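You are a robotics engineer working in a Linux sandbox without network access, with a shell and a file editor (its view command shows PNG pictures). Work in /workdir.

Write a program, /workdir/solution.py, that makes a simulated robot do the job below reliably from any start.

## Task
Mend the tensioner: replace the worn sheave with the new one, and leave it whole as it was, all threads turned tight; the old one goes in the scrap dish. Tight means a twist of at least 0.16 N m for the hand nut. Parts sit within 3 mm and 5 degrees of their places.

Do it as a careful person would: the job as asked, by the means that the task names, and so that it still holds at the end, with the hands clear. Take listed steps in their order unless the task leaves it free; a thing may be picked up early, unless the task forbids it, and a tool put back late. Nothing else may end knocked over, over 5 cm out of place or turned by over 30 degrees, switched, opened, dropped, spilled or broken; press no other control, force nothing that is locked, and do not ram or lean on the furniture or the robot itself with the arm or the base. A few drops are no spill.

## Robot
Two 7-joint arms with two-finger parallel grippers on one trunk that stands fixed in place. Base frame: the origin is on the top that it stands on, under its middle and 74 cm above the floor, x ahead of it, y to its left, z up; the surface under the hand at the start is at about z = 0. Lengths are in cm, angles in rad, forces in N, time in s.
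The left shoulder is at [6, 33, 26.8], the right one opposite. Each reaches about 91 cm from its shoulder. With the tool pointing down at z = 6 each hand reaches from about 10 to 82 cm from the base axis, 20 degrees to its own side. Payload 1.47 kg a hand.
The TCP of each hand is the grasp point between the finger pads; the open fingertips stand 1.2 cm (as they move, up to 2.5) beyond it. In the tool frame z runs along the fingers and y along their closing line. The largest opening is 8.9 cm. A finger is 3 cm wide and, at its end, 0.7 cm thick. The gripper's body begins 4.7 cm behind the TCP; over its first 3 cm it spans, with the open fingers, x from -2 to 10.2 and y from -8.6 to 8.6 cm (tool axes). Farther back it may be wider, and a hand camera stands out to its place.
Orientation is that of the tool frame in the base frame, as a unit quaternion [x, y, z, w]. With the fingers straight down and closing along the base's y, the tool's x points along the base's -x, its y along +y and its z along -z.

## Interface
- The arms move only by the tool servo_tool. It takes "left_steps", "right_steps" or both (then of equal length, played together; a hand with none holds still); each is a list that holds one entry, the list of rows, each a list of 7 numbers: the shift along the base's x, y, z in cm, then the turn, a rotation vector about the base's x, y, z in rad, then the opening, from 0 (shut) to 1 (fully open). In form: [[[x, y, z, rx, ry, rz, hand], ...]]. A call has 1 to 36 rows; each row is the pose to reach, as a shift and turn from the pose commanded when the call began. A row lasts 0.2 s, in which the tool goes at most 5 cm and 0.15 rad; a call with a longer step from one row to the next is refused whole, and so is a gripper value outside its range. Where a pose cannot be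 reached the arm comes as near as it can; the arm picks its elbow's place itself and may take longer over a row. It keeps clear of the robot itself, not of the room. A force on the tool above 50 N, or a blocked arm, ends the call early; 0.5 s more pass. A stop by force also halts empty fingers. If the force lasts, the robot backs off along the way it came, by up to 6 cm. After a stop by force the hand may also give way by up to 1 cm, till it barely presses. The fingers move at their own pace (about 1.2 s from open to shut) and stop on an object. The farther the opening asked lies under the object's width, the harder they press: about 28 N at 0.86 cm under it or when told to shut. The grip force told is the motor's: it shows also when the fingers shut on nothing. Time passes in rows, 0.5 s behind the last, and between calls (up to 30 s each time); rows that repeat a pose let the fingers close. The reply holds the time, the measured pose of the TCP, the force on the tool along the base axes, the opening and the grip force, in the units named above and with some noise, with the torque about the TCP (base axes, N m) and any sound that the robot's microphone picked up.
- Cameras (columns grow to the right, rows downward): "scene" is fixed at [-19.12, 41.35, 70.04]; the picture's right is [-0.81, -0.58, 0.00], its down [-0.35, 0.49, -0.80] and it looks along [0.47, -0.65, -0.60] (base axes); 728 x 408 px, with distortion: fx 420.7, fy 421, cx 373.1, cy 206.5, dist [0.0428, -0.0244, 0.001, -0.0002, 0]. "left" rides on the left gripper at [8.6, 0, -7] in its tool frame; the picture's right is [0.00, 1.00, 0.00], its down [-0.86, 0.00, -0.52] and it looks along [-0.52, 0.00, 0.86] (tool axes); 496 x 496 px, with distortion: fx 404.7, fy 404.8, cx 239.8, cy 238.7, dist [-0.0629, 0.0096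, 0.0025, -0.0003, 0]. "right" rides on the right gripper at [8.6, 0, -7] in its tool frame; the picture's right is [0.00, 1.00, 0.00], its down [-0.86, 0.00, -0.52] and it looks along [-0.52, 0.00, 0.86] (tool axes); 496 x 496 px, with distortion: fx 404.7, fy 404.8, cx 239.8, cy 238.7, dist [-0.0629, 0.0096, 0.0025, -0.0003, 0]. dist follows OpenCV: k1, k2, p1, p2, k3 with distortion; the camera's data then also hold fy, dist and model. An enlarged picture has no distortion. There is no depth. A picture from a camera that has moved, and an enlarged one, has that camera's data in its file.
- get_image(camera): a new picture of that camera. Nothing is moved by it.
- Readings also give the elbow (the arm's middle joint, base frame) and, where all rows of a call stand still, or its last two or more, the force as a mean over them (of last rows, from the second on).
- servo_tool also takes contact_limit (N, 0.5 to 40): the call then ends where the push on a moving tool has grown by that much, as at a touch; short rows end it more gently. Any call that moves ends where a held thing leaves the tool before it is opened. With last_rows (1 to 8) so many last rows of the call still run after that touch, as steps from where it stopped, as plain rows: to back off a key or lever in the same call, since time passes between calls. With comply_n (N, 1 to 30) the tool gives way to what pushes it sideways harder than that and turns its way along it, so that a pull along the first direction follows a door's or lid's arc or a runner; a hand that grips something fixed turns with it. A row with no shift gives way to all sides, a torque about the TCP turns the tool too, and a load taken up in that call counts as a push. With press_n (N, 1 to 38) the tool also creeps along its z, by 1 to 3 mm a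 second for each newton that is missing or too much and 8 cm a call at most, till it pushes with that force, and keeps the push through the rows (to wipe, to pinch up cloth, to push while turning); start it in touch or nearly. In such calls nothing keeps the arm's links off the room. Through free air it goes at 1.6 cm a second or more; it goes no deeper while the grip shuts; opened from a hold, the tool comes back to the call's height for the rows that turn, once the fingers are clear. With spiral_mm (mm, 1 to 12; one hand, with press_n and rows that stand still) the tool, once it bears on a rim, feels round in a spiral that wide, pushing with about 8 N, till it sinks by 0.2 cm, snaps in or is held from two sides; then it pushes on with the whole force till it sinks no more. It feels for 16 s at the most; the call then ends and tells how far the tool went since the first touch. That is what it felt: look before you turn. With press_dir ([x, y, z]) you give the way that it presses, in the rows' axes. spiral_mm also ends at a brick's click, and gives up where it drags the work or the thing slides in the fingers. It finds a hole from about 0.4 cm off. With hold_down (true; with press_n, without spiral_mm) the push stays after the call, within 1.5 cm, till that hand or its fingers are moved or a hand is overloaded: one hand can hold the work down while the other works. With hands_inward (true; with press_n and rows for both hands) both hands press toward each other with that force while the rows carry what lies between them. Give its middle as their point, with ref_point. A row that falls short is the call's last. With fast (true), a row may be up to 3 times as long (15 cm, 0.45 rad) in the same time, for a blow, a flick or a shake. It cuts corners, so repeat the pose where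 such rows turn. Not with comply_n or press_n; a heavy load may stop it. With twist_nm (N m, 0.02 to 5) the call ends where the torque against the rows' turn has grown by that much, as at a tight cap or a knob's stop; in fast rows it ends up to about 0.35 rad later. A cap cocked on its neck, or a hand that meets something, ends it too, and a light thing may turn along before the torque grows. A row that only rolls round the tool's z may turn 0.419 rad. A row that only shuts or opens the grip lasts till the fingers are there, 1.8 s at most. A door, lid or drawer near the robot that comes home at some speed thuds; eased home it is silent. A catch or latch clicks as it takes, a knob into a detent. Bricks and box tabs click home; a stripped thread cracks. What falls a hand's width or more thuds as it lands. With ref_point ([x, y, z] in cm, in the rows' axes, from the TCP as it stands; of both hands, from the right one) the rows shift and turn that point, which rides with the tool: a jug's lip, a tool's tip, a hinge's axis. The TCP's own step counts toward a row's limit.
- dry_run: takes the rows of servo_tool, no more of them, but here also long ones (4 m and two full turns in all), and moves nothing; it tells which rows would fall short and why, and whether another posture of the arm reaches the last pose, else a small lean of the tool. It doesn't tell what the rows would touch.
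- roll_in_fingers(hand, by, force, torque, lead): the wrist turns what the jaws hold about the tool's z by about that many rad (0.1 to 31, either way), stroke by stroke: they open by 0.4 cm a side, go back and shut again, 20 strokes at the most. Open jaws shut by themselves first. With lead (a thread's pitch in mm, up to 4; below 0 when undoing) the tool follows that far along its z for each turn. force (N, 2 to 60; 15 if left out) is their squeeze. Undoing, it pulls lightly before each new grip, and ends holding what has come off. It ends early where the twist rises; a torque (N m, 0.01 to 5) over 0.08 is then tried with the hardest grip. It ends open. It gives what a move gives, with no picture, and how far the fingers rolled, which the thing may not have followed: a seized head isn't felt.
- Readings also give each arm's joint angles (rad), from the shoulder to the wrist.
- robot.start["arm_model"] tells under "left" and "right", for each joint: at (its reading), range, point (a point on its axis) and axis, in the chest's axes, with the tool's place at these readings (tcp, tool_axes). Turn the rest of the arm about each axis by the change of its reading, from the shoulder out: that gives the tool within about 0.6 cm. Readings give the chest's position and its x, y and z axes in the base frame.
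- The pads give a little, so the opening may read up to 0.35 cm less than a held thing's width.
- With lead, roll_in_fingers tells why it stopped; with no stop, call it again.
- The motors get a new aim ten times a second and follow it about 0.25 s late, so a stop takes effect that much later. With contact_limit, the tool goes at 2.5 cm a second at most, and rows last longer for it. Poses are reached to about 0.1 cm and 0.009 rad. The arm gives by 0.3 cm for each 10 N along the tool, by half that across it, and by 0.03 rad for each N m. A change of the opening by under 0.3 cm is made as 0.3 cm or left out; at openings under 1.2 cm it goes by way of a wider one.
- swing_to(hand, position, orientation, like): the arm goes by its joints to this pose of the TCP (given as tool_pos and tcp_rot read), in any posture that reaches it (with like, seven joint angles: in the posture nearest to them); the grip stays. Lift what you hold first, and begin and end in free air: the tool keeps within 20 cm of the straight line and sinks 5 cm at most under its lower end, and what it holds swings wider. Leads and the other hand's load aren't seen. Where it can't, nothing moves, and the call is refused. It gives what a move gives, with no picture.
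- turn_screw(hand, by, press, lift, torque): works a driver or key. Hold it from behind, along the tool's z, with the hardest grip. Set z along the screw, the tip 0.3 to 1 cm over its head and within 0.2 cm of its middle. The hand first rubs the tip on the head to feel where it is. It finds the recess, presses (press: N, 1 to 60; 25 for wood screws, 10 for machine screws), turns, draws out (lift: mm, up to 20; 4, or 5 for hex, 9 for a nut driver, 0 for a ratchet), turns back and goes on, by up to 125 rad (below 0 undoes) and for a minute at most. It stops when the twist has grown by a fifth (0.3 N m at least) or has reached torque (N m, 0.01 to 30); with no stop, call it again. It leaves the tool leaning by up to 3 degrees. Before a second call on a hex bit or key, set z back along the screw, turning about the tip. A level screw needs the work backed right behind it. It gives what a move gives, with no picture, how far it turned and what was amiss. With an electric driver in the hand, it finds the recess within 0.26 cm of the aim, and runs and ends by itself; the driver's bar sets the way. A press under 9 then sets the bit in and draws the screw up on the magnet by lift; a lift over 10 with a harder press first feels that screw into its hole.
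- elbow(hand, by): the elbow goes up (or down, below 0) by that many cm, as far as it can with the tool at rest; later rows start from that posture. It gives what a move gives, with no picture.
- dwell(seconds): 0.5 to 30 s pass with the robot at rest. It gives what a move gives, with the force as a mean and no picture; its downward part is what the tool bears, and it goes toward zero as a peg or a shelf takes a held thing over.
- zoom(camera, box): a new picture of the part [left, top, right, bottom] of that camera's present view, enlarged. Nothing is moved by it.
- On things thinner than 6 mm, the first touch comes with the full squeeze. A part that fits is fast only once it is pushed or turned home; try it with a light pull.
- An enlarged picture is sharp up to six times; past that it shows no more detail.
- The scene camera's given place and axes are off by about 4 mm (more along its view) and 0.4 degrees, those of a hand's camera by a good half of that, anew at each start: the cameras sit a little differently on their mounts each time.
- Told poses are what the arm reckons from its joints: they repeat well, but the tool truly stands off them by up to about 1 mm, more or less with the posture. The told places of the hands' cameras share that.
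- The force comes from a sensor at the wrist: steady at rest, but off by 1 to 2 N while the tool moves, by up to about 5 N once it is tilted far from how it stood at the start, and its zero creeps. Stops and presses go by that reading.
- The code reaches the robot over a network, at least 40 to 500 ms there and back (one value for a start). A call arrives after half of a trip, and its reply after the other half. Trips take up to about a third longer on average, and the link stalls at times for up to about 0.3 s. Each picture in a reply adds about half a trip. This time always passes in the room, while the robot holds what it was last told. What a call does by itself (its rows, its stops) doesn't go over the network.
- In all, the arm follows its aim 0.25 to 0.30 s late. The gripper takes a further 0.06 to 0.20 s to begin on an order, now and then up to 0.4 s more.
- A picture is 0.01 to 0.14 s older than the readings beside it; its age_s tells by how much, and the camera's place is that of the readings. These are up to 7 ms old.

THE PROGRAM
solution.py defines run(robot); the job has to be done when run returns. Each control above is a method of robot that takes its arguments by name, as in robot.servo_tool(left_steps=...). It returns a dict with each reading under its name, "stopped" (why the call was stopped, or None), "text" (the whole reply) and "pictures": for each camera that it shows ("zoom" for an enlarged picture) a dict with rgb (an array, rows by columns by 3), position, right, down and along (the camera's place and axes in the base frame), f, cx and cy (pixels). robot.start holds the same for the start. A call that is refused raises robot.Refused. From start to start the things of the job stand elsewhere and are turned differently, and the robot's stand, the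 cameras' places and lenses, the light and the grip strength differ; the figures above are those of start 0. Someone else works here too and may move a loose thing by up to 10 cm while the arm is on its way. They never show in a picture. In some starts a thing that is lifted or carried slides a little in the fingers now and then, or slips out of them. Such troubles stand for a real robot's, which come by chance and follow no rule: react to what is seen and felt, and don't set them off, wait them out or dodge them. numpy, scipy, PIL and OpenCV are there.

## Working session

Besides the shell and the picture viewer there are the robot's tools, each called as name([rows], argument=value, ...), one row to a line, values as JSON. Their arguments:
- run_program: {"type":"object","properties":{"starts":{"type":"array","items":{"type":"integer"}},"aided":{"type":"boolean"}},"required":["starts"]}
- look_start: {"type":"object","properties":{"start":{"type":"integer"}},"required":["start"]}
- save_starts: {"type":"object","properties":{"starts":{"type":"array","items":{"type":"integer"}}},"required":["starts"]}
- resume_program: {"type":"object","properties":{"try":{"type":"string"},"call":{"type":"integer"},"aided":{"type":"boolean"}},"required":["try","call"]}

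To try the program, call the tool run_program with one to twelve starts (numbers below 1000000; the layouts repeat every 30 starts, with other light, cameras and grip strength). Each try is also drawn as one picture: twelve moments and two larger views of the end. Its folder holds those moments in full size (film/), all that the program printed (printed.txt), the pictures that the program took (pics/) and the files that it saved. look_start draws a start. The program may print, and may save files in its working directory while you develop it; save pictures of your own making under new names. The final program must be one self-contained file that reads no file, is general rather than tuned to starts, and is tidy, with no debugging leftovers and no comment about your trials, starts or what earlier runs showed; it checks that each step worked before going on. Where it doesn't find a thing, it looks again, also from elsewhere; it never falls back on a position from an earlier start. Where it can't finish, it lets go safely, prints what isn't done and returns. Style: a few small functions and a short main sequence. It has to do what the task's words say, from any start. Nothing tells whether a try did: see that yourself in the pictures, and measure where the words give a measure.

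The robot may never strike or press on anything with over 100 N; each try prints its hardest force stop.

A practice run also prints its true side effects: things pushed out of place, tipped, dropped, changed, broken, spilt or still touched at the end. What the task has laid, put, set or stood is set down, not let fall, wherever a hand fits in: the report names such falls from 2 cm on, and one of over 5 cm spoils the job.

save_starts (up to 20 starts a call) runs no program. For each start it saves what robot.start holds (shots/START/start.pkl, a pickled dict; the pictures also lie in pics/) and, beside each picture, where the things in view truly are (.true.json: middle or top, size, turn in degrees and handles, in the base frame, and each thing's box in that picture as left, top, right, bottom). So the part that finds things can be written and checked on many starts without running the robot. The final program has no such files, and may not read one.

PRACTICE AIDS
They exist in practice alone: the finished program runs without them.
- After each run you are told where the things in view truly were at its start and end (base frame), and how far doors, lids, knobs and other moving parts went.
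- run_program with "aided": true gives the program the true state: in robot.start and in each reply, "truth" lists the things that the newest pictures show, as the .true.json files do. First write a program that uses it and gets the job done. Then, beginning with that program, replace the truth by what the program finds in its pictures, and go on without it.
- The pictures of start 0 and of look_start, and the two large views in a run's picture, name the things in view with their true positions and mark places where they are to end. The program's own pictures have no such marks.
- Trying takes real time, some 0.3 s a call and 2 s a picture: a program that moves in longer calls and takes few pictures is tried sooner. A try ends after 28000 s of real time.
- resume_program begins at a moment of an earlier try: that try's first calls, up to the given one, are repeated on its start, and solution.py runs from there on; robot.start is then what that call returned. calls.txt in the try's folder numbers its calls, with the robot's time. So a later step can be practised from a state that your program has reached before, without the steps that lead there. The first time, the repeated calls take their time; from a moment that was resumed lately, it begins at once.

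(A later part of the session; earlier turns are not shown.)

run_program(starts=[0,1,3,5,6,9,12,14,25,22,7,13])

```text
start 0: the program ran to its end; ended at 51 s after 38 calls; force stops 0; side effects: none; picture: runs/012_start0/film.png
truly, at the start (base frame, cm): line sheave middle [28.0, -15.0, 3.1], turned -90.0 degrees; new sheave middle [13.4, 5.4, 0.9], turned 66.0 degrees; line sheave middle [28.0, -15.0, 8.5], turned -90.0 degrees; line sheave middle [28.0, -15.0, 11.2], turned -90.0 degrees; guard link middle [30.8, -15.0, 12.4], turned -90.0 degrees; hand nut middle [28.0, -15.0, 13.7], turned -90.0 degrees; thread cap middle [28.0, -15.0, 15.3], turned -90.0 degrees; worn sheave middle [28.0, -15.0, 5.8], turned -90.0 degrees; scrap dish inside top [29.0, -50.0, 0.4], turned -90.0 degrees; scrap dish middle [29.0, -50.0, 1.5], turned -90.0 degrees; leaflet middle [51.3, -17.0, 13.3], turned -90.0 degrees
truly, at the end (base frame, cm): line sheave middle [28.0, -15.0, 3.1], turned -90.0 degrees; new sheave middle [13.4, 5.4, 0.9], turned 66.0 degrees; line sheave middle [28.0, -15.0, 8.5], turned -90.0 degrees; line sheave middle [28.0, -15.0, 11.2], turned -90.0 degrees; guard link middle [30.8, -15.0, 12.4], turned -90.0 degrees; hand nut middle [28.0, -15.0, 13.7], turned -90.0 degrees; thread cap middle [28.0, -15.0, 15.3], turned -90.0 degrees; worn sheave middle [28.0, -15.0, 5.8], turned -90.0 degrees; scrap dish inside top [29.0, -50.0, 0.4], turned -90.0 degrees; leaflet middle [51.3, -17.0, 13.3], turned -90.0 degrees
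12.2 pos [32.03 -1.68 44.97] err [ 0.04  0.04 -0.03] rv [-0.001  0.003 -0.   ] F [ 0.  -0.1 -0.1] T [0.01, 0.0, 0.0] w 8.88 g 0.1 stop 
 t 14.6 pos [32.04 -1.68 44.97] err [ 0.05  0.04 -0.03] rv [-0.004  0.002 -0.003] F [-0.1 -0.2  0. ] T [0.01, -0.01, 0.0] w 8.88 g 0.0 stop 
 t 17.0 pos [32.06 -1.68 44.9 ] err [ 0.07  0.04 -0.1 ] rv [-0.     0.004  0.   ] F [0.1 0.  0. ] T [0.0, 0.01, 0.0] w 8.88 g 0.0 stop 
 t 19.4 pos [32.06 -1.69 44.93] err [ 0.07  0.03 -0.07] rv [-0.002  0.001 -0.001] F [-0.1  0.   0. ] T [0.0, -0.02, 0.0] w 8.88 g 0.1 stop 
[0.611, -0.068, 0.3, 1.466, 0.016, 1.742, -0.016] [7.59, 30.0, 56.4]
   >> left hand out of reach, approached as far as the arm can: row 1
 t 25.5 pos [31.98 -1.74 44.99] err [-0.01 -0.02 -0.01] rv [ 0.004 -0.     0.002] F [-0.2 -0.1 -0.1] T [0.0, -0.03, 0.0] w 8.88 g 0.1 stop 
[0.611, -0.066, 0.302, 1.466, 0.016, 1.742, -0.012] [7.59, 30.0, 56.4]
right turn -2.606101970469656 [-1.08, -0.319, 0.412, 1.688, 0.127, 1.747, 2.48] [5.7, -27.9, 56.09]
 t 27.8 pos [ 37.76 -51.75  45.01] err [0.04 0.07 0.01] rv [0.    0.    0.002] F [-0.2 -0.1  0.2] T [0.03, -0.04, -0.01] w 8.88 g 0.0 stop 
 t 30.3 pos [ 37.76 -51.78  44.98] err [ 0.04  0.04 -0.02] rv [0.    0.    0.001] F [-0.2  0.2  0.4] T [-0.02, -0.04, 0.01] w 8.88 g 0.0 stop 
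 t 32.7 pos [ 37.75 -51.81  44.98] err [ 0.03  0.01 -0.02] rv [0.    0.003 0.003] F [0.2 0.  0.2] T [0.0, 0.01, 0.01] w 8.88 g 0.0 stop 
 t 35.1 pos [ 37.75 -51.78  44.97] err [ 0.03  0.04 -0.03] rv [0.001 0.002 0.003] F [0.1 0.  0.1] T [0.02, 0.0, 0.01] w 8.88 g 0.0 stop 
 t 37.5 pos [ 37.76 -51.77  44.97] err [ 0.04  0.05 -0.03] rv [-0.002  0.     0.004] F [ 0.  -0.3  0.5] T [0.06, -0.01, 0.0] w 8.88 g 0.1 stop 
 t 39.9 pos [ 37.77 -51.78  44.94] err [ 0.05  0.04 -0.06] rv [-0.003  0.001  0.005] F [-0.1  0.1  0.3] T [0.02, -0.04, 0.0] w 8.88 g 0.1 stop 
 t 42.3 pos [ 37.78 -51.75  44.95] err [ 0.06  0.07 -0.05] rv [-0.    -0.003  0.004] F [ 0.1  0.1 -0.1] T [0.0, 0.0, 0.01] w 8.88 g 0.1 stop 
 t 44.7 pos [ 37.79 -51.76  44.95] err [ 0.07  0.06 -0.05] rv [ 0.002 -0.001 -0.001] F [ 0.  -0.1  0.1] T [0.03, -0.01, 0.01] w 8.88 g 0.1 stop 
[-0.691, -0.286, 0.122, 1.688, 0.033, 1.738, -0.033] [3.91, -30.42, 56.4]
   >> right hand out of reach, approached as far as the arm can: row 1
 t 50.8 pos [ 37.8  -51.78  44.98] err [ 0.08  0.04 -0.02] rv [-0.001  0.003  0.003] F [-0.2  0.   0.2] T [0.01, -0.07, -0.01] w 8.88 g 0.1 stop 
[-0.691, -0.286, 0.122, 1.688, 0.033, 1.738, -0.035] [3.91, -30.42, 56.4]

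start 1: the program ran to its end; ended at 62 s after 38 calls; force stops 0; side effects: none; picture: runs/012_start1/film.png
truly, at the start (base frame, cm): line sheave middle [28.0, -15.0, 3.1], turned -90.0 degrees; new sheave middle [24.3, 25.9, 0.9], turned 75.0 degrees; line sheave middle [28.0, -15.0, 8.5], turned -90.0 degrees; line sheave middle [28.0, -15.0, 11.2], turned -90.0 degrees; guard link middle [30.8, -15.0, 12.4], turned -90.0 degrees; hand nut middle [28.0, -15.0, 13.7], turned -90.0 degrees; thread cap middle [28.0, -15.0, 15.3], turned -90.0 degrees; worn sheave middle [28.0, -15.0, 5.8], turned -90.0 degrees; scrap dish inside top [29.0, -50.0, 0.4], turned -90.0 degrees; scrap dish middle [29.0, -50.0, 1.5], turned -90.0 degrees; leaflet middle [55.2, -18.4, 13.3], turned -70.0 degrees
truly, at the end (base frame, cm): line sheave middle [28.0, -15.0, 3.1], turned -90.0 degrees; new sheave middle [24.3, 25.9, 0.9], turned 75.0 degrees; line sheave middle [28.0, -15.0, 8.5], turned -90.0 degrees; line sheave middle [28.0, -15.0, 11.2], turned -90.0 degrees; guard link middle [30.8, -15.0, 12.4], turned -90.0 degrees; hand nut middle [28.0, -15.0, 13.7], turned -90.0 degrees; thread cap middle [28.0, -15.0, 15.3], turned -90.0 degrees; worn sheave middle [28.0, -15.0, 5.8], turned -90.0 degrees; scrap dish inside top [29.0, -50.0, 0.4], turned -90.0 degrees
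91 -2.82 44.94] err [-0.01  0.02 -0.06] rv [ 0.001  0.002 -0.   ] F [-0.1  0.1  0. ] T [-0.01, -0.02, -0.01] w 8.88 g 0.1 stop 
 t 18.3 pos [31.89 -2.83 45.02] err [-0.03  0.01  0.02] rv [-0.     0.002  0.002] F [-0.1  0.2  0. ] T [-0.03, -0.01, -0.01] w 8.88 g 0.0 stop 
 t 21.4 pos [31.89 -2.82 45.  ] err [-0.03  0.02  0.  ] rv [-0.003  0.001  0.002] F [-0.1  0.   0.1] T [-0.01, -0.02, 0.0] w 8.88 g 0.1 stop 
 t 24.5 pos [31.9  -2.82 44.99] err [-0.02  0.02 -0.01] rv [-0.001 -0.002 -0.   ] F [0.  0.1 0. ] T [-0.02, -0.01, -0.01] w 8.88 g 0.2 stop 
[0.639, -0.037, 0.295, 1.436, 0.01, 1.742, -0.012] [8.2, 29.39, 56.29]
   >> left hand out of reach, approached as far as the arm can: row 1
 t 31.5 pos [31.91 -2.83 45.01] err [-0.01  0.01  0.01] rv [0.001 0.002 0.   ] F [-0.2  0.1  0. ] T [-0.02, -0.03, -0.01] w 8.88 g 0.1 stop 
[0.637, -0.037, 0.297, 1.436, 0.01, 1.742, -0.009] [8.2, 29.39, 56.29]
right turn -2.6520608592252737 [-1.086, -0.363, 0.433, 1.716, 0.152, 1.752, 2.494] [5.19, -26.68, 55.91]
 t 34.2 pos [ 37.72 -49.83  44.96] err [ 0.    0.07 -0.04] rv [0.    0.    0.004] F [-0.1  0.2 -0.1] T [-0.03, -0.02, 0.0] w 8.88 g 0.1 stop 
 t 37.2 pos [ 37.74 -49.83  45.03] err [0.02 0.07 0.03] rv [0.002 0.001 0.005] F [0.2 0.  0. ] T [0.0, 0.02, 0.0] w 8.88 g 0.2 stop 
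 t 40.2 pos [ 37.68 -49.92  45.02] err [-0.04 -0.02  0.02] rv [ 0.     0.003 -0.002] F [ 0.   0.2 -0.1] T [-0.02, -0.01, 0.01] w 8.88 g 0.2 stop 
 t 43.2 pos [ 37.7  -49.87  45.  ] err [-0.02  0.03  0.  ] rv [-0.002  0.001  0.002] F [-0.1  0.1  0.2] T [-0.02, -0.02, 0.0] w 8.88 g 0.1 stop 
 t 46.3 pos [ 37.69 -49.93  44.98] err [-0.03 -0.03 -0.02] rv [-0.002  0.    -0.   ] F [0.1 0.1 0.1] T [-0.02, 0.0, 0.0] w 8.88 g 0.0 stop 
 t 49.3 pos [ 37.7  -49.95  44.97] err [-0.02 -0.05 -0.03] rv [-0.002 -0.001 -0.001] F [0.  0.  0.4] T [0.0, 0.0, -0.01] w 8.88 g 0.1 stop 
 t 52.4 pos [ 37.71 -49.92  45.04] err [-0.01 -0.02  0.04] rv [-0.002 -0.001  0.   ] F [0.1 0.1 0.1] T [-0.02, 0.01, 0.0] w 8.88 g 0.0 stop 
 t 55.3 pos [ 37.7  -49.88  45.01] err [-0.02  0.02  0.01] rv [ 0.003 -0.004  0.004] F [0.4 0.3 0.3] T [-0.05, 0.05, 0.0] w 8.88 g 0.0 stop 
[-0.635, -0.318, 0.112, 1.717, 0.033, 1.742, -0.031] [2.99, -30.11, 56.3]
   >> right hand out of reach, approached as far as the arm can: row 1
 t 62.2 pos [ 37.71 -49.92  44.97] err [-0.01 -0.02 -0.03] rv [-0.002  0.002  0.001] F [0.1 0.1 0.1] T [-0.02, 0.01, 0.0] w 8.88 g 0.1 stop 
[-0.634, -0.318, 0.11, 1.717, 0.033, 1.742, -0.035] [2.99, -30.11, 56.3]

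start 3: the program ran to its end; ended at 51 s after 38 calls; force stops 0; side effects: none; picture: runs/012_start3/film.png
truly, at the start (base frame, cm): line sheave middle [37.5, -19.1, 3.1], turned -45.0 degrees; new sheave middle [10.1, 6.2, 0.9], turned 148.0 degrees; line sheave middle [37.5, -19.1, 8.5], turned -45.0 degrees; line sheave middle [37.5, -19.1, 11.2], turned -45.0 degrees; guard link middle [39.5, -17.1, 12.4], turned -45.0 degrees; hand nut middle [37.5, -19.1, 13.7], turned -45.0 degrees; thread cap middle [37.5, -19.1, 15.3], turned -45.0 degrees; worn sheave middle [37.5, -19.1, 5.8], turned -45.0 degrees; scrap dish inside top [62.9, -43.1, 0.4], turned -45.0 degrees; leaflet middle [50.2, 0.0, 13.3], turned -39.0 degrees; scrap dish middle [62.9, -43.1, 1.5], turned -45.0 degrees
truly, at the end (base frame, cm): line sheave middle [37.5, -19.1, 3.1], turned -45.0 degrees; new sheave middle [10.1, 6.2, 0.9], turned 148.0 degrees; line sheave middle [37.5, -19.1, 8.5], turned -45.0 degrees; line sheave middle [37.5, -19.1, 11.2], turned -45.0 degrees; guard link middle [39.5, -17.1, 12.4], turned -45.0 degrees; hand nut middle [37.5, -19.1, 13.7], turned -45.0 degrees; thread cap middle [37.5, -19.1, 15.3], turned -45.0 degrees; worn sheave middle [37.5, -19.1, 5.8], turned -45.0 degrees; scrap dish inside top [62.9, -43.1, 0.4], turned -45.0 degrees; leaflet middle [50.2, 0.0, 13.3], turned -39.0 degrees
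 pos [39.08 -2.48 44.98] err [ 0.   -0.02 -0.02] rv [-0.001  0.004 -0.001] F [-0.1  0.1 -0.3] T [-0.02, -0.01, -0.01] w 8.88 g 0.1 stop 
 t 14.9 pos [39.11 -2.43 45.03] err [0.03 0.03 0.03] rv [-0.001  0.004  0.001] F [0.  0.2 0. ] T [-0.03, 0.0, -0.01] w 8.88 g 0.1 stop 
 t 17.3 pos [39.07 -2.44 45.03] err [-0.01  0.02  0.03] rv [-0.003  0.001 -0.003] F [-0.2  0.  -0.1] T [0.0, -0.02, -0.01] w 8.88 g 0.1 stop 
 t 19.7 pos [39.09 -2.43 44.97] err [ 0.01  0.03 -0.03] rv [-0.003 -0.     0.002] F [-0.1  0.1 -0.1] T [-0.02, -0.01, 0.0] w 8.88 g 0.0 stop 
[0.665, 0.133, 0.178, 1.237, -0.024, 1.778, 0.016] [12.47, 26.7, 55.2]
   >> left hand out of reach, approached as far as the arm can: row 1
 t 25.7 pos [39.09 -2.45 45.02] err [0.01 0.01 0.02] rv [0.004 0.    0.001] F [-0.3  0.   0. ] T [-0.02, -0.04, -0.01] w 8.88 g 0.0 stop 
[0.665, 0.133, 0.178, 1.234, -0.024, 1.78, 0.019] [12.47, 26.7, 55.2]
right turn -2.951083771248804 [-0.986, -0.588, 0.471, 1.841, 0.264, 1.827, 2.625] [1.19, -21.39, 53.79]
 t 28.4 pos [ 35.95 -38.8   45.02] err [ 0.03 -0.03  0.02] rv [-0. -0. -0.] F [0.2 0.1 0.1] T [-0.01, 0.02, 0.0] w 8.88 g 0.1 stop 
 t 30.8 pos [ 35.9  -38.76  45.03] err [-0.02  0.01  0.03] rv [0.    0.    0.001] F [-0.1 -0.1 -0.1] T [0.03, -0.02, -0.02] w 8.88 g 0.0 stop 
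 t 33.2 pos [ 35.92 -38.77  44.99] err [ 0.    0.   -0.01] rv [-0.    -0.     0.004] F [0.1 0.3 0.2] T [-0.03, 0.01, -0.01] w 8.88 g 0.1 stop 
 t 35.6 pos [ 35.91 -38.76  45.  ] err [-0.01  0.01  0.  ] rv [ 0.002 -0.001  0.002] F [-0.4  0.  -0.1] T [0.01, -0.06, -0.01] w 8.88 g 0.0 stop 
 t 38.0 pos [ 35.91 -38.77  45.01] err [-0.01  0.    0.01] rv [0.002 0.    0.001] F [-0.4  0.3  0.1] T [-0.03, -0.06, -0.02] w 8.88 g 0.1 stop 
 t 40.4 pos [ 35.92 -38.79  45.02] err [ 0.   -0.02  0.02] rv [0.002 0.001 0.003] F [-0.1  0.3  0.5] T [-0.03, -0.02, 0.0] w 8.88 g 0.0 stop 
 t 42.8 pos [ 35.93 -38.78  45.03] err [ 0.01 -0.01  0.03] rv [0.001 0.004 0.001] F [-0.2  0.   0.3] T [0.0, -0.04, 0.0] w 8.88 g 0.0 stop 
 t 45.2 pos [ 35.94 -38.83  45.01] err [ 0.02 -0.06  0.01] rv [0.001 0.004 0.002] F [-0.1  0.2  0.3] T [-0.03, -0.02, -0.01] w 8.88 g 0.0 stop 
[-0.262, -0.485, 0.045, 1.85, 0.021, 1.778, -0.028] [-2.7, -30.4, 55.22]
   >> right hand out of reach, approached as far as the arm can: row 1
 t 51.2 pos [ 35.92 -38.79  45.06] err [ 0.   -0.02  0.06] rv [0.    0.002 0.004] F [ 0.1 -0.1  0.1] T [0.03, 0.01, 0.0] w 8.88 g 0.1 stop 
[-0.262, -0.485, 0.045, 1.85, 0.021, 1.778, -0.03] [-2.7, -30.4, 55.22]

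start 5: the program ran to its end; ended at 55 s after 38 calls; force stops 0; side effects: none; picture: runs/012_start5/film.png
truly, at the start (base frame, cm): line sheave middle [55.0, 2.0, 3.1], turned -180.0 degrees; new sheave middle [62.3, 14.5, 0.9], turned -16.0 degrees; line sheave middle [55.0, 2.0, 8.5], turned -180.0 degrees; line sheave middle [55.0, 2.0, 11.2], turned -180.0 degrees; guard link middle [55.0, -0.8, 12.4], turned -180.0 degrees; hand nut middle [55.0, 2.0, 13.7], turned -180.0 degrees; thread cap middle [55.0, 2.0, 15.3], turned -180.0 degrees; worn sheave middle [55.0, 2.0, 5.8], turned -180.0 degrees; scrap dish inside top [20.0, 1.0, 0.4], turned -180.0 degrees; leaflet middle [61.2, -21.1, 13.3], turned -168.0 degrees; scrap dish middle [20.0, 1.0, 1.5], turned -180.0 degrees
truly, at the end (base frame, cm): line sheave middle [55.0, 2.0, 3.1], turned -180.0 degrees; new sheave middle [62.3, 14.5, 0.9], turned -16.0 degrees; line sheave middle [55.0, 2.0, 8.5], turned -180.0 degrees; line sheave middle [55.0, 2.0, 11.2], turned -180.0 degrees; guard link middle [55.0, -0.8, 12.4], turned -180.0 degrees; hand nut middle [55.0, 2.0, 13.7], turned -180.0 degrees; thread cap middle [55.0, 2.0, 15.3], turned -180.0 degrees; worn sheave middle [55.0, 2.0, 5.8], turned -180.0 degrees; scrap dish inside top [20.0, 1.0, 0.4], turned -180.0 degrees; leaflet middle [61.2, -21.1, 13.3], turned -168.0 degrees
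9.29 24.61 45.03] err [ 0.06 -0.04  0.03] rv [-0.002 -0.004  0.001] F [0.  0.  0.1] T [0.01, -0.01, 0.0] w 8.87 g 0.0 stop 
 t 16.1 pos [39.28 24.7  45.03] err [0.05 0.05 0.03] rv [-0.  0.  0.] F [ 0.1 -0.1  0.1] T [0.02, 0.01, 0.01] w 8.87 g 0.0 stop 
 t 18.8 pos [39.24 24.62 44.96] err [ 0.01 -0.03 -0.04] rv [-0.    -0.    -0.004] F [-0.1  0.2  0.1] T [-0.03, -0.02, 0.0] w 8.87 g 0.0 stop 
 t 21.4 pos [39.22 24.62 44.95] err [-0.01 -0.03 -0.05] rv [-0.001 -0.002 -0.002] F [ 0.  -0.1 -0.1] T [0.02, 0.0, -0.01] w 8.87 g 0.0 stop 
[0.789, -0.407, -0.375, 1.758, -0.152, 1.765, 0.162] [2.42, 39.38, 55.61]
   >> left hand out of reach, approached as far as the arm can: row 1
 t 27.7 pos [39.23 24.64 44.99] err [ 0.   -0.01 -0.01] rv [ 0.004 -0.001 -0.001] F [-0.1  0.1  0. ] T [0.0, -0.01, 0.0] w 8.87 g 0.2 stop 
[0.787, -0.408, -0.374, 1.759, -0.152, 1.763, 0.166] [2.3, 39.41, 55.6]
right turn 2.5385781229993194 [0.965, -0.257, -0.286, 1.655, -0.073, 1.733, -2.466] [5.79, -36.0, 56.41]
 t 30.6 pos [ 37.46 -11.33  44.92] err [-0.04 -0.02 -0.08] rv [ 0.    -0.    -0.003] F [-0.2 -0.1  0.1] T [0.02, -0.04, 0.0] w 8.87 g 0.0 stop 
 t 33.3 pos [ 37.49 -11.29  45.01] err [-0.01  0.02  0.01] rv [-0.001 -0.002  0.001] F [-0.3 -0.2  0. ] T [0.03, -0.04, 0.0] w 8.87 g 0.1 stop 
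 t 35.8 pos [ 37.5  -11.31  44.99] err [ 0.    0.   -0.01] rv [-0.001 -0.002 -0.002] F [-0.2  0.  -0.1] T [0.0, -0.04, 0.0] w 8.87 g 0.1 stop 
 t 38.5 pos [ 37.48 -11.29  44.99] err [-0.02  0.02 -0.01] rv [-0.002 -0.001 -0.002] F [-0.2 -0.1  0.2] T [0.02, -0.03, 0.0] w 8.87 g 0.0 stop 
 t 41.0 pos [ 37.49 -11.3   44.97] err [-0.01  0.01 -0.03] rv [-0.002 -0.002 -0.003] F [ 0.  -0.4  0.1] T [0.06, 0.0, 0.0] w 8.87 g 0.1 stop 
 t 43.7 pos [ 37.49 -11.28  44.94] err [-0.01  0.03 -0.06] rv [-0.001 -0.002 -0.003] F [-0.1  0.   0.1] T [0.0, -0.01, 0.0] w 8.87 g 0.1 stop 
 t 46.3 pos [ 37.5  -11.31  45.01] err [0.   0.   0.01] rv [-0.001 -0.002  0.003] F [-0.1 -0.2 -0.1] T [0.03, -0.01, 0.0] w 8.87 g 0.0 stop 
 t 48.9 pos [ 37.5  -11.29  44.97] err [ 0.    0.02 -0.03] rv [-0.002 -0.001 -0.002] F [-0.1  0.   0. ] T [0.01, -0.01, 0.0] w 8.87 g 0.1 stop 
[0.656, -0.243, -0.042, 1.653, -0.012, 1.731, 0.012] [4.59, -34.38, 56.5]
   >> right hand out of reach, approached as far as the arm can: row 1
 t 55.2 pos [ 37.51 -11.3   45.02] err [0.01 0.01 0.02] rv [-0.001 -0.003 -0.002] F [ 0.  -0.3  0.2] T [0.05, 0.01, 0.0] w 8.87 g 0.1 stop 
[0.656, -0.243, -0.04, 1.651, -0.012, 1.731, 0.014] [4.59, -34.38, 56.5]

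start 6: the program ran to its end; ended at 47 s after 38 calls; force stops 0; side effects: none; picture: runs/012_start6/film.png
truly, at the start (base frame, cm): line sheave middle [23.0, -10.0, 3.1], turned -90.0 degrees; new sheave middle [26.2, 15.3, 0.9], turned -123.0 degrees; line sheave middle [23.0, -10.0, 8.5], turned -90.0 degrees; line sheave middle [23.0, -10.0, 11.2], turned -90.0 degrees; guard link middle [25.8, -10.0, 12.4], turned -90.0 degrees; hand nut middle [23.0, -10.0, 13.7], turned -90.0 degrees; thread cap middle [23.0, -10.0, 15.3], turned -90.0 degrees; worn sheave middle [23.0, -10.0, 5.8], turned -90.0 degrees; scrap dish inside top [24.0, -45.0, 0.4], turned -90.0 degrees; leaflet middle [51.1, -2.4, 13.3], turned -91.0 degrees; scrap dish middle [24.0, -45.0, 1.5], turned -90.0 degrees
truly, at the end (base frame, cm): line sheave middle [23.0, -10.0, 3.1], turned -90.0 degrees; new sheave middle [26.2, 15.3, 0.9], turned -123.0 degrees; line sheave middle [23.0, -10.0, 8.5], turned -90.0 degrees; line sheave middle [23.0, -10.0, 11.2], turned -90.0 degrees; guard link middle [25.8, -10.0, 12.4], turned -90.0 degrees; hand nut middle [23.0, -10.0, 13.7], turned -90.0 degrees; thread cap middle [23.0, -10.0, 15.3], turned -90.0 degrees; worn sheave middle [23.0, -10.0, 5.8], turned -90.0 degrees; scrap dish inside top [24.0, -45.0, 0.4], turned -90.0 degrees; leaflet middle [51.1, -2.4, 13.3], turned -91.0 degrees

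 t 11.3 pos [31.93 -2.62 44.97] err [ 0.03  0.02 -0.03] rv [ 0.004 -0.001  0.004] F [ 0.1 -0.1 -0.1] T [0.02, 0.01, -0.01] w 8.87 g 0.1 stop 
 t 13.5 pos [31.89 -2.63 45.  ] err [-0.01  0.01  0.  ] rv [ 0.    -0.002 -0.   ] F [-0.3 -0.1  0.2] T [0.02, -0.04, 0.0] w 8.87 g 0.0 stop 
 t 15.7 pos [31.89 -2.63 44.97] err [-0.01  0.01 -0.03] rv [ 0.001 -0.002 -0.001] F [-0.1 -0.1  0.1] T [0.01, -0.01, -0.01] w 8.87 g 0.1 stop 
 t 17.8 pos [31.9  -2.6  44.96] err [ 0.    0.04 -0.04] rv [0.001 0.002 0.006] F [-0.1 -0.2  0.1] T [0.02, -0.02, -0.01] w 8.87 g 0.1 stop 
[0.682, -0.047, 0.25, 1.449, 0.012, 1.737, -0.009] [8.09, 29.6, 56.3]
   >> left hand out of reach, approached as far as the arm can: row 1
 t 23.5 pos [31.9  -2.61 44.99] err [ 0.    0.03 -0.01] rv [-0.001 -0.002  0.004] F [-0.1  0.3  0.3] T [-0.05, -0.02, 0.0] w 8.87 g 0.1 stop 
[0.682, -0.047, 0.25, 1.449, 0.012, 1.737, -0.005] [8.09, 29.6, 56.3]
right turn 3.1300000539982515 [1.288, -0.887, -0.559, 1.887, -0.471, 2.011, -2.445] [3.1, -52.87, 48.79]
 t 26.2 pos [ 32.73 -32.68  44.94] err [-0.01  0.01 -0.06] rv [ 0.     0.    -0.001] F [0.  0.  0.1] T [-0.01, 0.0, 0.01] w 8.87 g 0.1 stop 
 t 28.4 pos [ 32.73 -32.67  44.98] err [-0.01  0.02 -0.02] rv [-0.002  0.001  0.003] F [0.1 0.1 0.3] T [0.0, 0.02, 0.01] w 8.87 g 0.1 stop 
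 t 30.6 pos [ 32.76 -32.67  45.02] err [0.02 0.02 0.02] rv [-0.003  0.001 -0.001] F [0.  0.3 0. ] T [-0.05, 0.01, 0.0] w 8.87 g 0.1 stop 
 t 32.7 pos [ 32.74 -32.64  45.01] err [0.   0.05 0.01] rv [-0.001  0.004  0.001] F [0.1 0.  0. ] T [0.01, 0.02, 0.01] w 8.87 g 0.1 stop 
 t 34.9 pos [ 32.76 -32.66  45.01] err [0.02 0.03 0.01] rv [0.    0.002 0.002] F [-0.1  0.   0.1] T [-0.01, -0.01, 0.0] w 8.87 g 0.1 stop 
 t 37.0 pos [ 32.76 -32.71  44.99] err [ 0.02 -0.02 -0.01] rv [ 0.004 -0.001 -0.001] F [0.  0.3 0.2] T [-0.05, 0.0, -0.01] w 8.87 g 0.0 stop 
 t 39.2 pos [ 32.75 -32.71  45.  ] err [ 0.01 -0.02  0.  ] rv [ 0.001 -0.002  0.002] F [0.  0.  0.2] T [-0.01, 0.01, 0.0] w 8.87 g 0.0 stop 
 t 41.4 pos [ 32.76 -32.66  45.06] err [0.02 0.03 0.06] rv [ 0.    -0.002 -0.002] F [0.2 0.1 0.1] T [-0.02, 0.03, 0.01] w 8.87 g 0.0 stop 
[0.297, -0.613, -0.159, 1.927, -0.093, 1.824, 0.129] [-5.79, -37.5, 53.78]
   >> right hand out of reach, approached as far as the arm can: row 1
 t 47.1 pos [ 32.74 -32.66  45.  ] err [0.   0.03 0.  ] rv [ 0.002  0.004 -0.004] F [0.  0.  0.1] T [-0.01, 0.0, 0.0] w 8.87 g 0.2 stop 
[0.295, -0.613, -0.159, 1.927, -0.093, 1.822, 0.133] [-5.79, -37.5, 53.78]

start 9: the program ran to its end; ended at 45 s after 38 calls; force stops 0; side effects: none; picture: runs/012_start9/film.png
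truly, at the start (base frame, cm): line sheave middle [55.0, 2.0, 3.1], turned -180.0 degrees; new sheave middle [76.8, -6.9, 0.9], turned 23.0 degrees; line sheave middle [55.0, 2.0, 8.5], turned -180.0 degrees; line sheave middle [55.0, 2.0, 11.2], turned -180.0 degrees; guard link middle [55.0, -0.8, 12.4], turned -180.0 degrees; hand nut middle [55.0, 2.0, 13.7], turned -180.0 degrees; thread cap middle [55.0, 2.0, 15.3], turned -180.0 degrees; worn sheave middle [55.0, 2.0, 5.8], turned -180.0 degrees; scrap dish inside top [20.0, 1.0, 0.4], turned -180.0 degrees; scrap dish middle [20.0, 1.0, 1.5], turned -180.0 degrees
truly, at the end (base frame, cm): line sheave middle [55.0, 2.0, 3.1], turned -180.0 degrees; new sheave middle [76.8, -6.9, 0.9], turned 23.0 degrees; line sheave middle [55.0, 2.0, 8.5], turned -180.0 degrees; line sheave middle [55.0, 2.0, 11.2], turned -180.0 degrees; guard link middle [55.0, -0.8, 12.4], turned -180.0 degrees; hand nut middle [55.0, 2.0, 13.7], turned -180.0 degrees; thread cap middle [55.0, 2.0, 15.3], turned -180.0 degrees; worn sheave middle [55.0, 2.0, 5.8], turned -180.0 degrees; scrap dish inside top [20.0, 1.0, 0.4], turned -180.0 degrees
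0.0 stop 
 t 10.4 pos [36.86 13.25 44.97] err [ 0.02 -0.02 -0.03] rv [-0.    -0.002  0.001] F [ 0.  -0.1  0.1] T [0.01, -0.01, 0.0] w 8.89 g 0.2 stop 
 t 12.5 pos [36.84 13.26 45.02] err [ 0.   -0.01  0.02] rv [ 0.001 -0.002  0.002] F [ 0.1 -0.2  0. ] T [0.03, 0.02, 0.0] w 8.89 g 0.0 stop 
 t 14.6 pos [36.88 13.31 44.97] err [ 0.04  0.04 -0.03] rv [0.004 0.001 0.002] F [0.1 0.  0. ] T [0.01, 0.0, 0.0] w 8.89 g 0.0 stop 
 t 16.7 pos [36.87 13.25 45.03] err [ 0.03 -0.02  0.03] rv [ 0.004  0.003 -0.002] F [ 0.  -0.1  0.1] T [0.02, 0.0, 0.0] w 8.89 g 0.0 stop 
[0.541, -0.297, 0.023, 1.703, 0.005, 1.733, -0.007] [2.89, 34.69, 56.41]
   >> left hand out of reach, approached as far as the arm can: row 1
 t 22.4 pos [36.85 13.24 44.96] err [ 0.01 -0.03 -0.04] rv [-0.001 -0.002  0.002] F [ 0.1 -0.2  0.1] T [0.03, 0.02, 0.0] w 8.89 g 0.2 stop 
[0.541, -0.297, 0.023, 1.703, 0.005, 1.733, -0.003] [2.89, 34.69, 56.41]
right turn 2.67177574540481 [0.784, -0.459, -0.208, 1.822, -0.093, 1.768, -2.564] [0.8, -39.71, 55.3]
 t 24.4 pos [ 34.45 -18.61  45.  ] err [ 0.01 -0.05  0.  ] rv [ 0.     0.    -0.006] F [ 0.1  0.2 -0.1] T [-0.03, 0.03, 0.0] w 8.89 g 0.0 stop 
 t 26.6 pos [ 34.43 -18.58  44.98] err [-0.01 -0.02 -0.02] rv [ 0.     0.    -0.004] F [0.  0.  0.2] T [0.02, 0.0, 0.0] w 8.89 g 0.1 stop 
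 t 28.8 pos [ 34.46 -18.61  44.96] err [ 0.02 -0.05 -0.04] rv [-0.001 -0.002  0.   ] F [0.  0.  0.1] T [0.0, -0.01, 0.0] w 8.89 g 0.0 stop 
 t 31.0 pos [ 34.45 -18.55  45.01] err [0.01 0.01 0.01] rv [-0.001  0.002 -0.004] F [-0.2  0.2  0.1] T [-0.02, -0.03, 0.0] w 8.89 g 0.1 stop 
 t 33.1 pos [ 34.46 -18.58  44.98] err [ 0.02 -0.02 -0.02] rv [ 0.002  0.004 -0.   ] F [0.2 0.2 0.1] T [-0.02, 0.01, 0.0] w 8.89 g 0.0 stop 
 t 35.2 pos [ 34.47 -18.54  45.03] err [0.03 0.02 0.03] rv [ 0.001  0.002 -0.004] F [0.2 0.  0.2] T [0.0, 0.03, -0.01] w 8.89 g 0.1 stop 
 t 37.3 pos [ 34.46 -18.55  44.97] err [ 0.02  0.01 -0.03] rv [ 0.001  0.002 -0.004] F [0.2 0.  0.1] T [0.0, 0.03, 0.0] w 8.89 g 0.2 stop 
 t 39.4 pos [ 34.49 -18.54  44.98] err [ 0.05  0.02 -0.02] rv [ 0.002  0.001 -0.005] F [0.1 0.2 0. ] T [-0.01, 0.0, 0.0] w 8.89 g 0.1 stop 
[0.232, -0.45, 0.159, 1.82, 0.07, 1.768, -0.082] [-2.1, -34.1, 55.42]
   >> right hand out of reach, approached as far as the arm can: row 1
 t 45.1 pos [ 34.44 -18.57  45.03] err [ 0.   -0.01  0.03] rv [ 0.     0.    -0.004] F [-0.1  0.1  0.2] T [0.0, -0.02, -0.01] w 8.89 g 0.1 stop 
[0.23, -0.45, 0.159, 1.82, 0.07, 1.768, -0.079] [-2.1, -34.01, 55.41]

start 12: the program ran to its end; ended at 50 s after 38 calls; force stops 0; side effects: none; picture: runs/012_start12/film.png
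truly, at the start (base frame, cm): line sheave middle [23.0, -25.0, 3.1], turned -90.0 degrees; new sheave middle [37.0, -12.4, 0.9], turned 107.0 degrees; line sheave middle [23.0, -25.0, 8.5], turned -90.0 degrees; line sheave middle [23.0, -25.0, 11.2], turned -90.0 degrees; guard link middle [25.8, -25.0, 12.4], turned -90.0 degrees; hand nut middle [23.0, -25.0, 13.7], turned -90.0 degrees; thread cap middle [23.0, -25.0, 15.3], turned -90.0 degrees; worn sheave middle [23.0, -25.0, 5.8], turned -90.0 degrees; scrap dish inside top [24.0, -60.0, 0.4], turned -90.0 degrees; leaflet middle [54.9, -34.5, 13.3], turned -87.0 degrees; scrap dish middle [24.0, -60.0, 1.5], turned -90.0 degrees
truly, at the end (base frame, cm): line sheave middle [23.0, -25.0, 3.1], turned -90.0 degrees; new sheave middle [37.0, -12.4, 0.9], turned 107.0 degrees; line sheave middle [23.0, -25.0, 8.5], turned -90.0 degrees; line sheave middle [23.0, -25.0, 11.2], turned -90.0 degrees; guard link middle [25.8, -25.0, 12.4], turned -90.0 degrees; hand nut middle [23.0, -25.0, 13.7], turned -90.0 degrees; thread cap middle [23.0, -25.0, 15.3], turned -90.0 degrees; worn sheave middle [23.0, -25.0, 5.8], turned -90.0 degrees; scrap dish inside top [24.0, -60.0, 0.4], turned -90.0 degrees; leaflet middle [54.9, -34.5, 13.3], turned -87.0 degrees
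 [38.59 -6.49 44.97] err [ 0.    0.02 -0.03] rv [ 0.001  0.002 -0.002] F [0.  0.  0.1] T [-0.02, -0.01, 0.0] w 8.87 g 0.0 stop 
 t 14.5 pos [38.63 -6.46 44.92] err [ 0.04  0.05 -0.08] rv [-0.     0.002  0.001] F [-0.1 -0.4 -0.2] T [0.05, -0.03, -0.01] w 8.87 g 0.1 stop 
 t 16.8 pos [38.59 -6.48 44.95] err [ 0.    0.03 -0.05] rv [-0.002 -0.001 -0.002] F [-0.2  0.1 -0.2] T [-0.02, -0.03, -0.01] w 8.87 g 0.1 stop 
 t 19.1 pos [38.57 -6.49 44.95] err [-0.02  0.02 -0.05] rv [ 0.    -0.003 -0.004] F [-0.1 -0.1 -0.2] T [0.01, -0.02, -0.01] w 8.87 g 0.1 stop 
[0.909, 0.248, -0.038, 1.079, 0.012, 1.815, -0.005] [13.7, 23.4, 53.89]
   >> left hand out of reach, approached as far as the arm can: row 1
 t 25.1 pos [38.57 -6.55 45.  ] err [-0.02 -0.04  0.  ] rv [-0.     0.004  0.001] F [ 0.1 -0.2 -0.2] T [0.01, 0.02, -0.01] w 8.87 g 0.1 stop 
[0.909, 0.248, -0.038, 1.079, 0.014, 1.815, -0.003] [13.7, 23.4, 53.89]
right turn -2.59520752684898 [-1.016, -0.316, 0.353, 1.695, 0.11, 1.744, 2.482] [5.21, -28.29, 56.21]
 t 27.4 pos [ 37.42 -52.13  44.99] err [-0.02 -0.01 -0.01] rv [ 0.     0.    -0.001] F [ 0.1  0.1 -0.2] T [-0.02, 0.02, 0.0] w 8.87 g 0.1 stop 
 t 29.7 pos [ 37.41 -52.1   45.  ] err [-0.03  0.02  0.  ] rv [0.    0.    0.002] F [ 0.  -0.1 -0.2] T [0.02, 0.01, 0.0] w 8.87 g 0.0 stop 
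 t 32.0 pos [ 37.42 -52.14  45.  ] err [-0.02 -0.02  0.  ] rv [ 0.     0.    -0.002] F [0.5 0.  0. ] T [0.01, 0.07, 0.0] w 8.87 g 0.1 stop 
 t 34.3 pos [ 37.44 -52.09  45.  ] err [0.   0.03 0.  ] rv [-0. -0.  0.] F [ 0.3 -0.1  0.1] T [0.02, 0.06, -0.01] w 8.87 g 0.1 stop 
 t 36.7 pos [ 37.44 -52.09  44.99] err [ 0.    0.03 -0.01] rv [-0.    -0.    -0.002] F [ 0.2 -0.1 -0.1] T [0.02, 0.03, 0.0] w 8.87 g 0.1 stop 
 t 39.0 pos [ 37.41 -52.14  44.97] err [-0.03 -0.02 -0.03] rv [ 0.001 -0.002  0.003] F [ 0.2  0.  -0.2] T [0.0, 0.02, 0.0] w 8.87 g 0.1 stop 
 t 41.3 pos [ 37.4  -52.12  45.02] err [-0.04  0.    0.02] rv [ 0.001 -0.002  0.003] F [ 0.2  0.1 -0.2] T [-0.01, 0.03, 0.0] w 8.87 g 0.0 stop 
 t 43.7 pos [ 37.41 -52.11  45.01] err [-0.03  0.01  0.01] rv [0.001 0.002 0.003] F [ 0.2  0.1 -0.3] T [-0.01, 0.03, 0.0] w 8.87 g 0.0 stop 
[-0.649, -0.29, 0.079, 1.691, 0.024, 1.74, -0.021] [3.61, -30.7, 56.4]
   >> right hand out of reach, approached as far as the arm can: row 1
 t 49.5 pos [ 37.41 -52.14  45.01] err [-0.03 -0.02  0.01] rv [ 0.003  0.001 -0.   ] F [ 0.3 -0.1  0.1] T [0.02, 0.04, 0.0] w 8.87 g 0.1 stop 
[-0.649, -0.288, 0.077, 1.691, 0.023, 1.74, -0.024] [3.61, -30.7, 56.4]

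start 14: the program ran to its end; ended at 57 s after 38 calls; force stops 0; side effects: none; picture: runs/012_start14/film.png
truly, at the start (base frame, cm): line sheave middle [23.0, -5.0, 3.1], turned -90.0 degrees; new sheave middle [31.7, 32.2, 0.9], turned -7.0 degrees; line sheave middle [23.0, -5.0, 8.5], turned -90.0 degrees; line sheave middle [23.0, -5.0, 11.2], turned -90.0 degrees; guard link middle [25.8, -5.0, 12.4], turned -90.0 degrees; hand nut middle [23.0, -5.0, 13.7], turned -90.0 degrees; thread cap middle [23.0, -5.0, 15.3], turned -90.0 degrees; worn sheave middle [23.0, -5.0, 5.8], turned -90.0 degrees; scrap dish inside top [24.0, -40.0, 0.4], turned -90.0 degrees; leaflet middle [54.6, -15.7, 13.3], turned -83.0 degrees
truly, at the end (base frame, cm): line sheave middle [23.0, -5.0, 3.1], turned -90.0 degrees; new sheave middle [31.7, 32.2, 0.9], turned -7.0 degrees; line sheave middle [23.0, -5.0, 8.5], turned -90.0 degrees; line sheave middle [23.0, -5.0, 11.2], turned -90.0 degrees; guard link middle [25.8, -5.0, 12.4], turned -90.0 degrees; hand nut middle [23.0, -5.0, 13.7], turned -90.0 degrees; thread cap middle [23.0, -5.0, 15.3], turned -90.0 degrees; worn sheave middle [23.0, -5.0, 5.8], turned -90.0 degrees; scrap dish inside top [24.0, -40.0, 0.4], turned -90.0 degrees; leaflet middle [54.6, -15.7, 13.3], turned -83.0 degrees
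p 
 t 13.7 pos [37.37 12.   45.02] err [0.01 0.03 0.02] rv [-0.002  0.002 -0.001] F [0.1 0.  0. ] T [0.0, 0.02, -0.01] w 8.88 g 0.1 stop 
 t 16.4 pos [37.36 11.99 45.02] err [0.   0.02 0.02] rv [ 0.001 -0.002  0.001] F [ 0.1 -0.1 -0.2] T [0.01, 0.01, 0.0] w 8.88 g 0.1 stop 
 t 19.1 pos [37.35 11.99 45.03] err [-0.01  0.02  0.03] rv [ 0.002  0.001 -0.001] F [ 0.  -0.1  0.1] T [0.02, 0.0, 0.0] w 8.88 g 0.0 stop 
 t 21.9 pos [37.35 11.98 45.01] err [-0.01  0.01  0.01] rv [-0.002  0.001  0.001] F [0.1 0.  0.1] T [0.0, 0.02, 0.0] w 8.88 g 0.1 stop 
[0.349, -0.267, 0.192, 1.67, 0.049, 1.73, -0.052] [3.1, 33.0, 56.4]
   >> left hand out of reach, approached as far as the arm can: row 1
 t 28.4 pos [37.35 11.94 44.97] err [-0.01 -0.03 -0.03] rv [ 0.001 -0.004 -0.002] F [0.  0.2 0. ] T [-0.03, 0.0, 0.0] w 8.88 g 0.1 stop 
[0.349, -0.267, 0.192, 1.67, 0.049, 1.73, -0.049] [3.1, 33.0, 56.4]
right turn 2.671395528429816 [1.114, -0.501, -0.412, 1.813, -0.201, 1.787, -2.436] [3.5, -42.79, 54.79]
 t 31.1 pos [ 34.59 -18.45  44.97] err [-0.02  0.01 -0.03] rv [ 0.    -0.002 -0.003] F [-0.1 -0.1  0. ] T [0.0, -0.01, -0.01] w 8.88 g 0.3 stop 
 t 33.8 pos [ 34.65 -18.47  44.94] err [ 0.04 -0.01 -0.06] rv [-0.001 -0.002  0.   ] F [-0.1  0.   0.1] T [0.0, -0.01, -0.01] w 8.88 g 0.0 stop 
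 t 36.5 pos [ 34.6  -18.45  44.95] err [-0.01  0.01 -0.05] rv [-0.001 -0.002  0.002] F [-0.1  0.1  0.1] T [-0.01, -0.02, -0.01] w 8.88 g 0.0 stop 
 t 39.2 pos [ 34.62 -18.45  44.99] err [ 0.01  0.01 -0.01] rv [-0.002 -0.001 -0.002] F [ 0.4 -0.1  0.1] T [0.02, 0.06, -0.01] w 8.88 g 0.0 stop 
 t 42.0 pos [ 34.6  -18.43  44.97] err [-0.01  0.03 -0.03] rv [-0.002 -0.     0.002] F [0. 0. 0.] T [0.0, 0.0, 0.0] w 8.88 g 0.0 stop 
 t 44.7 pos [ 34.59 -18.46  44.97] err [-0.02  0.   -0.03] rv [ 0.     0.    -0.003] F [0.1 0.4 0. ] T [-0.06, 0.02, 0.0] w 8.88 g 0.0 stop 
 t 47.5 pos [ 34.64 -18.46  45.01] err [0.03 0.   0.01] rv [ 0.002 -0.001 -0.002] F [0.2 0.1 0.3] T [-0.02, 0.03, 0.0] w 8.88 g 0.0 stop 
 t 50.2 pos [ 34.57 -18.42  44.95] err [-0.04  0.04 -0.05] rv [-0.001 -0.003 -0.005] F [0.1 0.1 0.2] T [-0.02, 0.01, 0.0] w 8.88 g 0.1 stop 
[0.52, -0.436, -0.031, 1.817, -0.017, 1.763, 0.019] [-0.61, -36.91, 55.61]
   >> right hand out of reach, approached as far as the arm can: row 1
 t 56.8 pos [ 34.61 -18.45  44.96] err [ 0.    0.01 -0.04] rv [-0.004 -0.001 -0.004] F [ 0.  -0.1  0.2] T [0.02, 0.0, -0.01] w 8.88 g 0.0 stop 
[0.518, -0.436, -0.031, 1.817, -0.017, 1.763, 0.021] [-0.61, -36.91, 55.61]

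start 25: the program ran to its end; ended at 45 s after 38 calls; force stops 0; side effects: none; picture: runs/012_start25/film.png
truly, at the start (base frame, cm): line sheave middle [55.0, 2.0, 3.1], turned -180.0 degrees; new sheave middle [62.3, 16.6, 0.9], turned -85.0 degrees; line sheave middle [55.0, 2.0, 8.5], turned -180.0 degrees; line sheave middle [55.0, 2.0, 11.2], turned -180.0 degrees; guard link middle [55.0, -0.8, 12.4], turned -180.0 degrees; hand nut middle [55.0, 2.0, 13.7], turned -180.0 degrees; thread cap middle [55.0, 2.0, 15.3], turned -180.0 degrees; worn sheave middle [55.0, 2.0, 5.8], turned -180.0 degrees; scrap dish inside top [20.0, 1.0, 0.4], turned -180.0 degrees; leaflet middle [52.3, -26.1, 13.3], turned -163.0 degrees; scrap dish middle [20.0, 1.0, 1.5], turned -180.0 degrees
truly, at the end (base frame, cm): line sheave middle [55.0, 2.0, 3.1], turned -180.0 degrees; new sheave middle [62.3, 16.6, 0.9], turned -85.0 degrees; line sheave middle [55.0, 2.0, 8.5], turned -180.0 degrees; line sheave middle [55.0, 2.0, 11.2], turned -180.0 degrees; guard link middle [55.0, -0.8, 12.4], turned -180.0 degrees; hand nut middle [55.0, 2.0, 13.7], turned -180.0 degrees; thread cap middle [55.0, 2.0, 15.3], turned -180.0 degrees; worn sheave middle [55.0, 2.0, 5.8], turned -180.0 degrees; scrap dish inside top [20.0, 1.0, 0.4], turned -180.0 degrees; leaflet middle [52.3, -26.1, 13.3], turned -163.0 degrees
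op 
 t 10.6 pos [38.76 25.25 44.98] err [-0.02 -0.05 -0.02] rv [0.    0.    0.001] F [0.1 0.  0.1] T [0.01, 0.01, -0.01] w 8.87 g 0.0 stop 
 t 12.6 pos [38.75 25.25 44.98] err [-0.03 -0.05 -0.02] rv [-0.     0.    -0.002] F [0.1 0.1 0. ] T [0.0, 0.03, -0.01] w 8.87 g 0.1 stop 
 t 14.7 pos [38.74 25.25 44.98] err [-0.04 -0.05 -0.02] rv [ 0.    -0.     0.002] F [ 0.  -0.1 -0.1] T [0.02, 0.01, 0.01] w 8.87 g 0.0 stop 
 t 16.7 pos [38.78 25.24 45.07] err [ 0.   -0.06  0.07] rv [ 0.002 -0.001 -0.002] F [0.  0.1 0.1] T [-0.01, 0.02, 0.0] w 8.87 g 0.0 stop 
[0.562, -0.401, -0.23, 1.777, -0.091, 1.758, 0.099] [0.9, 37.59, 55.8]
   >> left hand out of reach, approached as far as the arm can: row 1
 t 22.3 pos [38.78 25.3  45.  ] err [0. 0. 0.] rv [0.    0.002 0.   ] F [0.1 0.  0.1] T [0.0, 0.02, 0.0] w 8.87 g 0.1 stop 
[0.562, -0.401, -0.23, 1.777, -0.091, 1.758, 0.103] [0.9, 37.59, 55.8]
right turn 2.5542573097296732 [0.735, -0.271, -0.117, 1.676, -0.031, 1.737, -2.525] [4.3, -35.32, 56.37]
 t 24.6 pos [ 37.12 -12.31  45.02] err [-0.02 -0.04  0.02] rv [-0.     0.002 -0.004] F [-0.3 -0.1 -0.2] T [0.01, -0.05, 0.0] w 8.87 g 0.0 stop 
 t 26.7 pos [ 37.15 -12.3   45.  ] err [ 0.01 -0.03  0.  ] rv [-0.001  0.003 -0.004] F [-0.3  0.1 -0.2] T [-0.01, -0.04, 0.0] w 8.87 g 0.0 stop 
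 t 28.7 pos [ 37.14 -12.28  44.98] err [ 0.   -0.01 -0.02] rv [-0.002  0.004  0.001] F [-0.3  0.  -0.1] T [0.0, -0.05, 0.0] w 8.87 g 0.0 stop 
 t 30.8 pos [ 37.13 -12.28  45.03] err [-0.01 -0.01  0.03] rv [ 0.005  0.003 -0.001] F [-0.2  0.   0.1] T [0.01, -0.04, 0.0] w 8.87 g 0.1 stop 
 t 32.9 pos [ 37.16 -12.25  45.  ] err [0.02 0.02 0.  ] rv [0.004 0.    0.001] F [-0.2 -0.1 -0.1] T [0.02, -0.04, 0.0] w 8.87 g 0.1 stop 
 t 34.9 pos [ 37.1  -12.26  45.02] err [-0.04  0.01  0.02] rv [ 0.002 -0.001 -0.002] F [-0.1  0.   0.1] T [0.01, -0.02, 0.01] w 8.87 g 0.1 stop 
 t 37.0 pos [ 37.14 -12.29  44.98] err [ 0.   -0.02 -0.02] rv [0.    0.    0.001] F [-0.1 -0.2  0. ] T [0.04, -0.02, -0.01] w 8.87 g 0.0 stop 
 t 39.0 pos [ 37.17 -12.29  44.99] err [ 0.03 -0.02 -0.01] rv [-0.002 -0.001  0.   ] F [-0.4  0.1 -0.3] T [-0.01, -0.06, 0.0] w 8.87 g 0.1 stop 
[0.374, -0.272, 0.164, 1.674, 0.049, 1.738, -0.051] [3.0, -33.3, 56.4]
   >> right hand out of reach, approached as far as the arm can: row 1
 t 44.6 pos [ 37.13 -12.31  45.02] err [-0.01 -0.04  0.02] rv [0.001 0.003 0.001] F [-0.1  0.1  0. ] T [-0.01, -0.01, 0.0] w 8.87 g 0.2 stop 
[0.372, -0.272, 0.166, 1.674, 0.049, 1.738, -0.049] [3.0, -33.3, 56.4]

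start 22: the program ran to its end; ended at 48 s after 38 calls; force stops 0; side effects: none; picture: runs/012_start22/film.png
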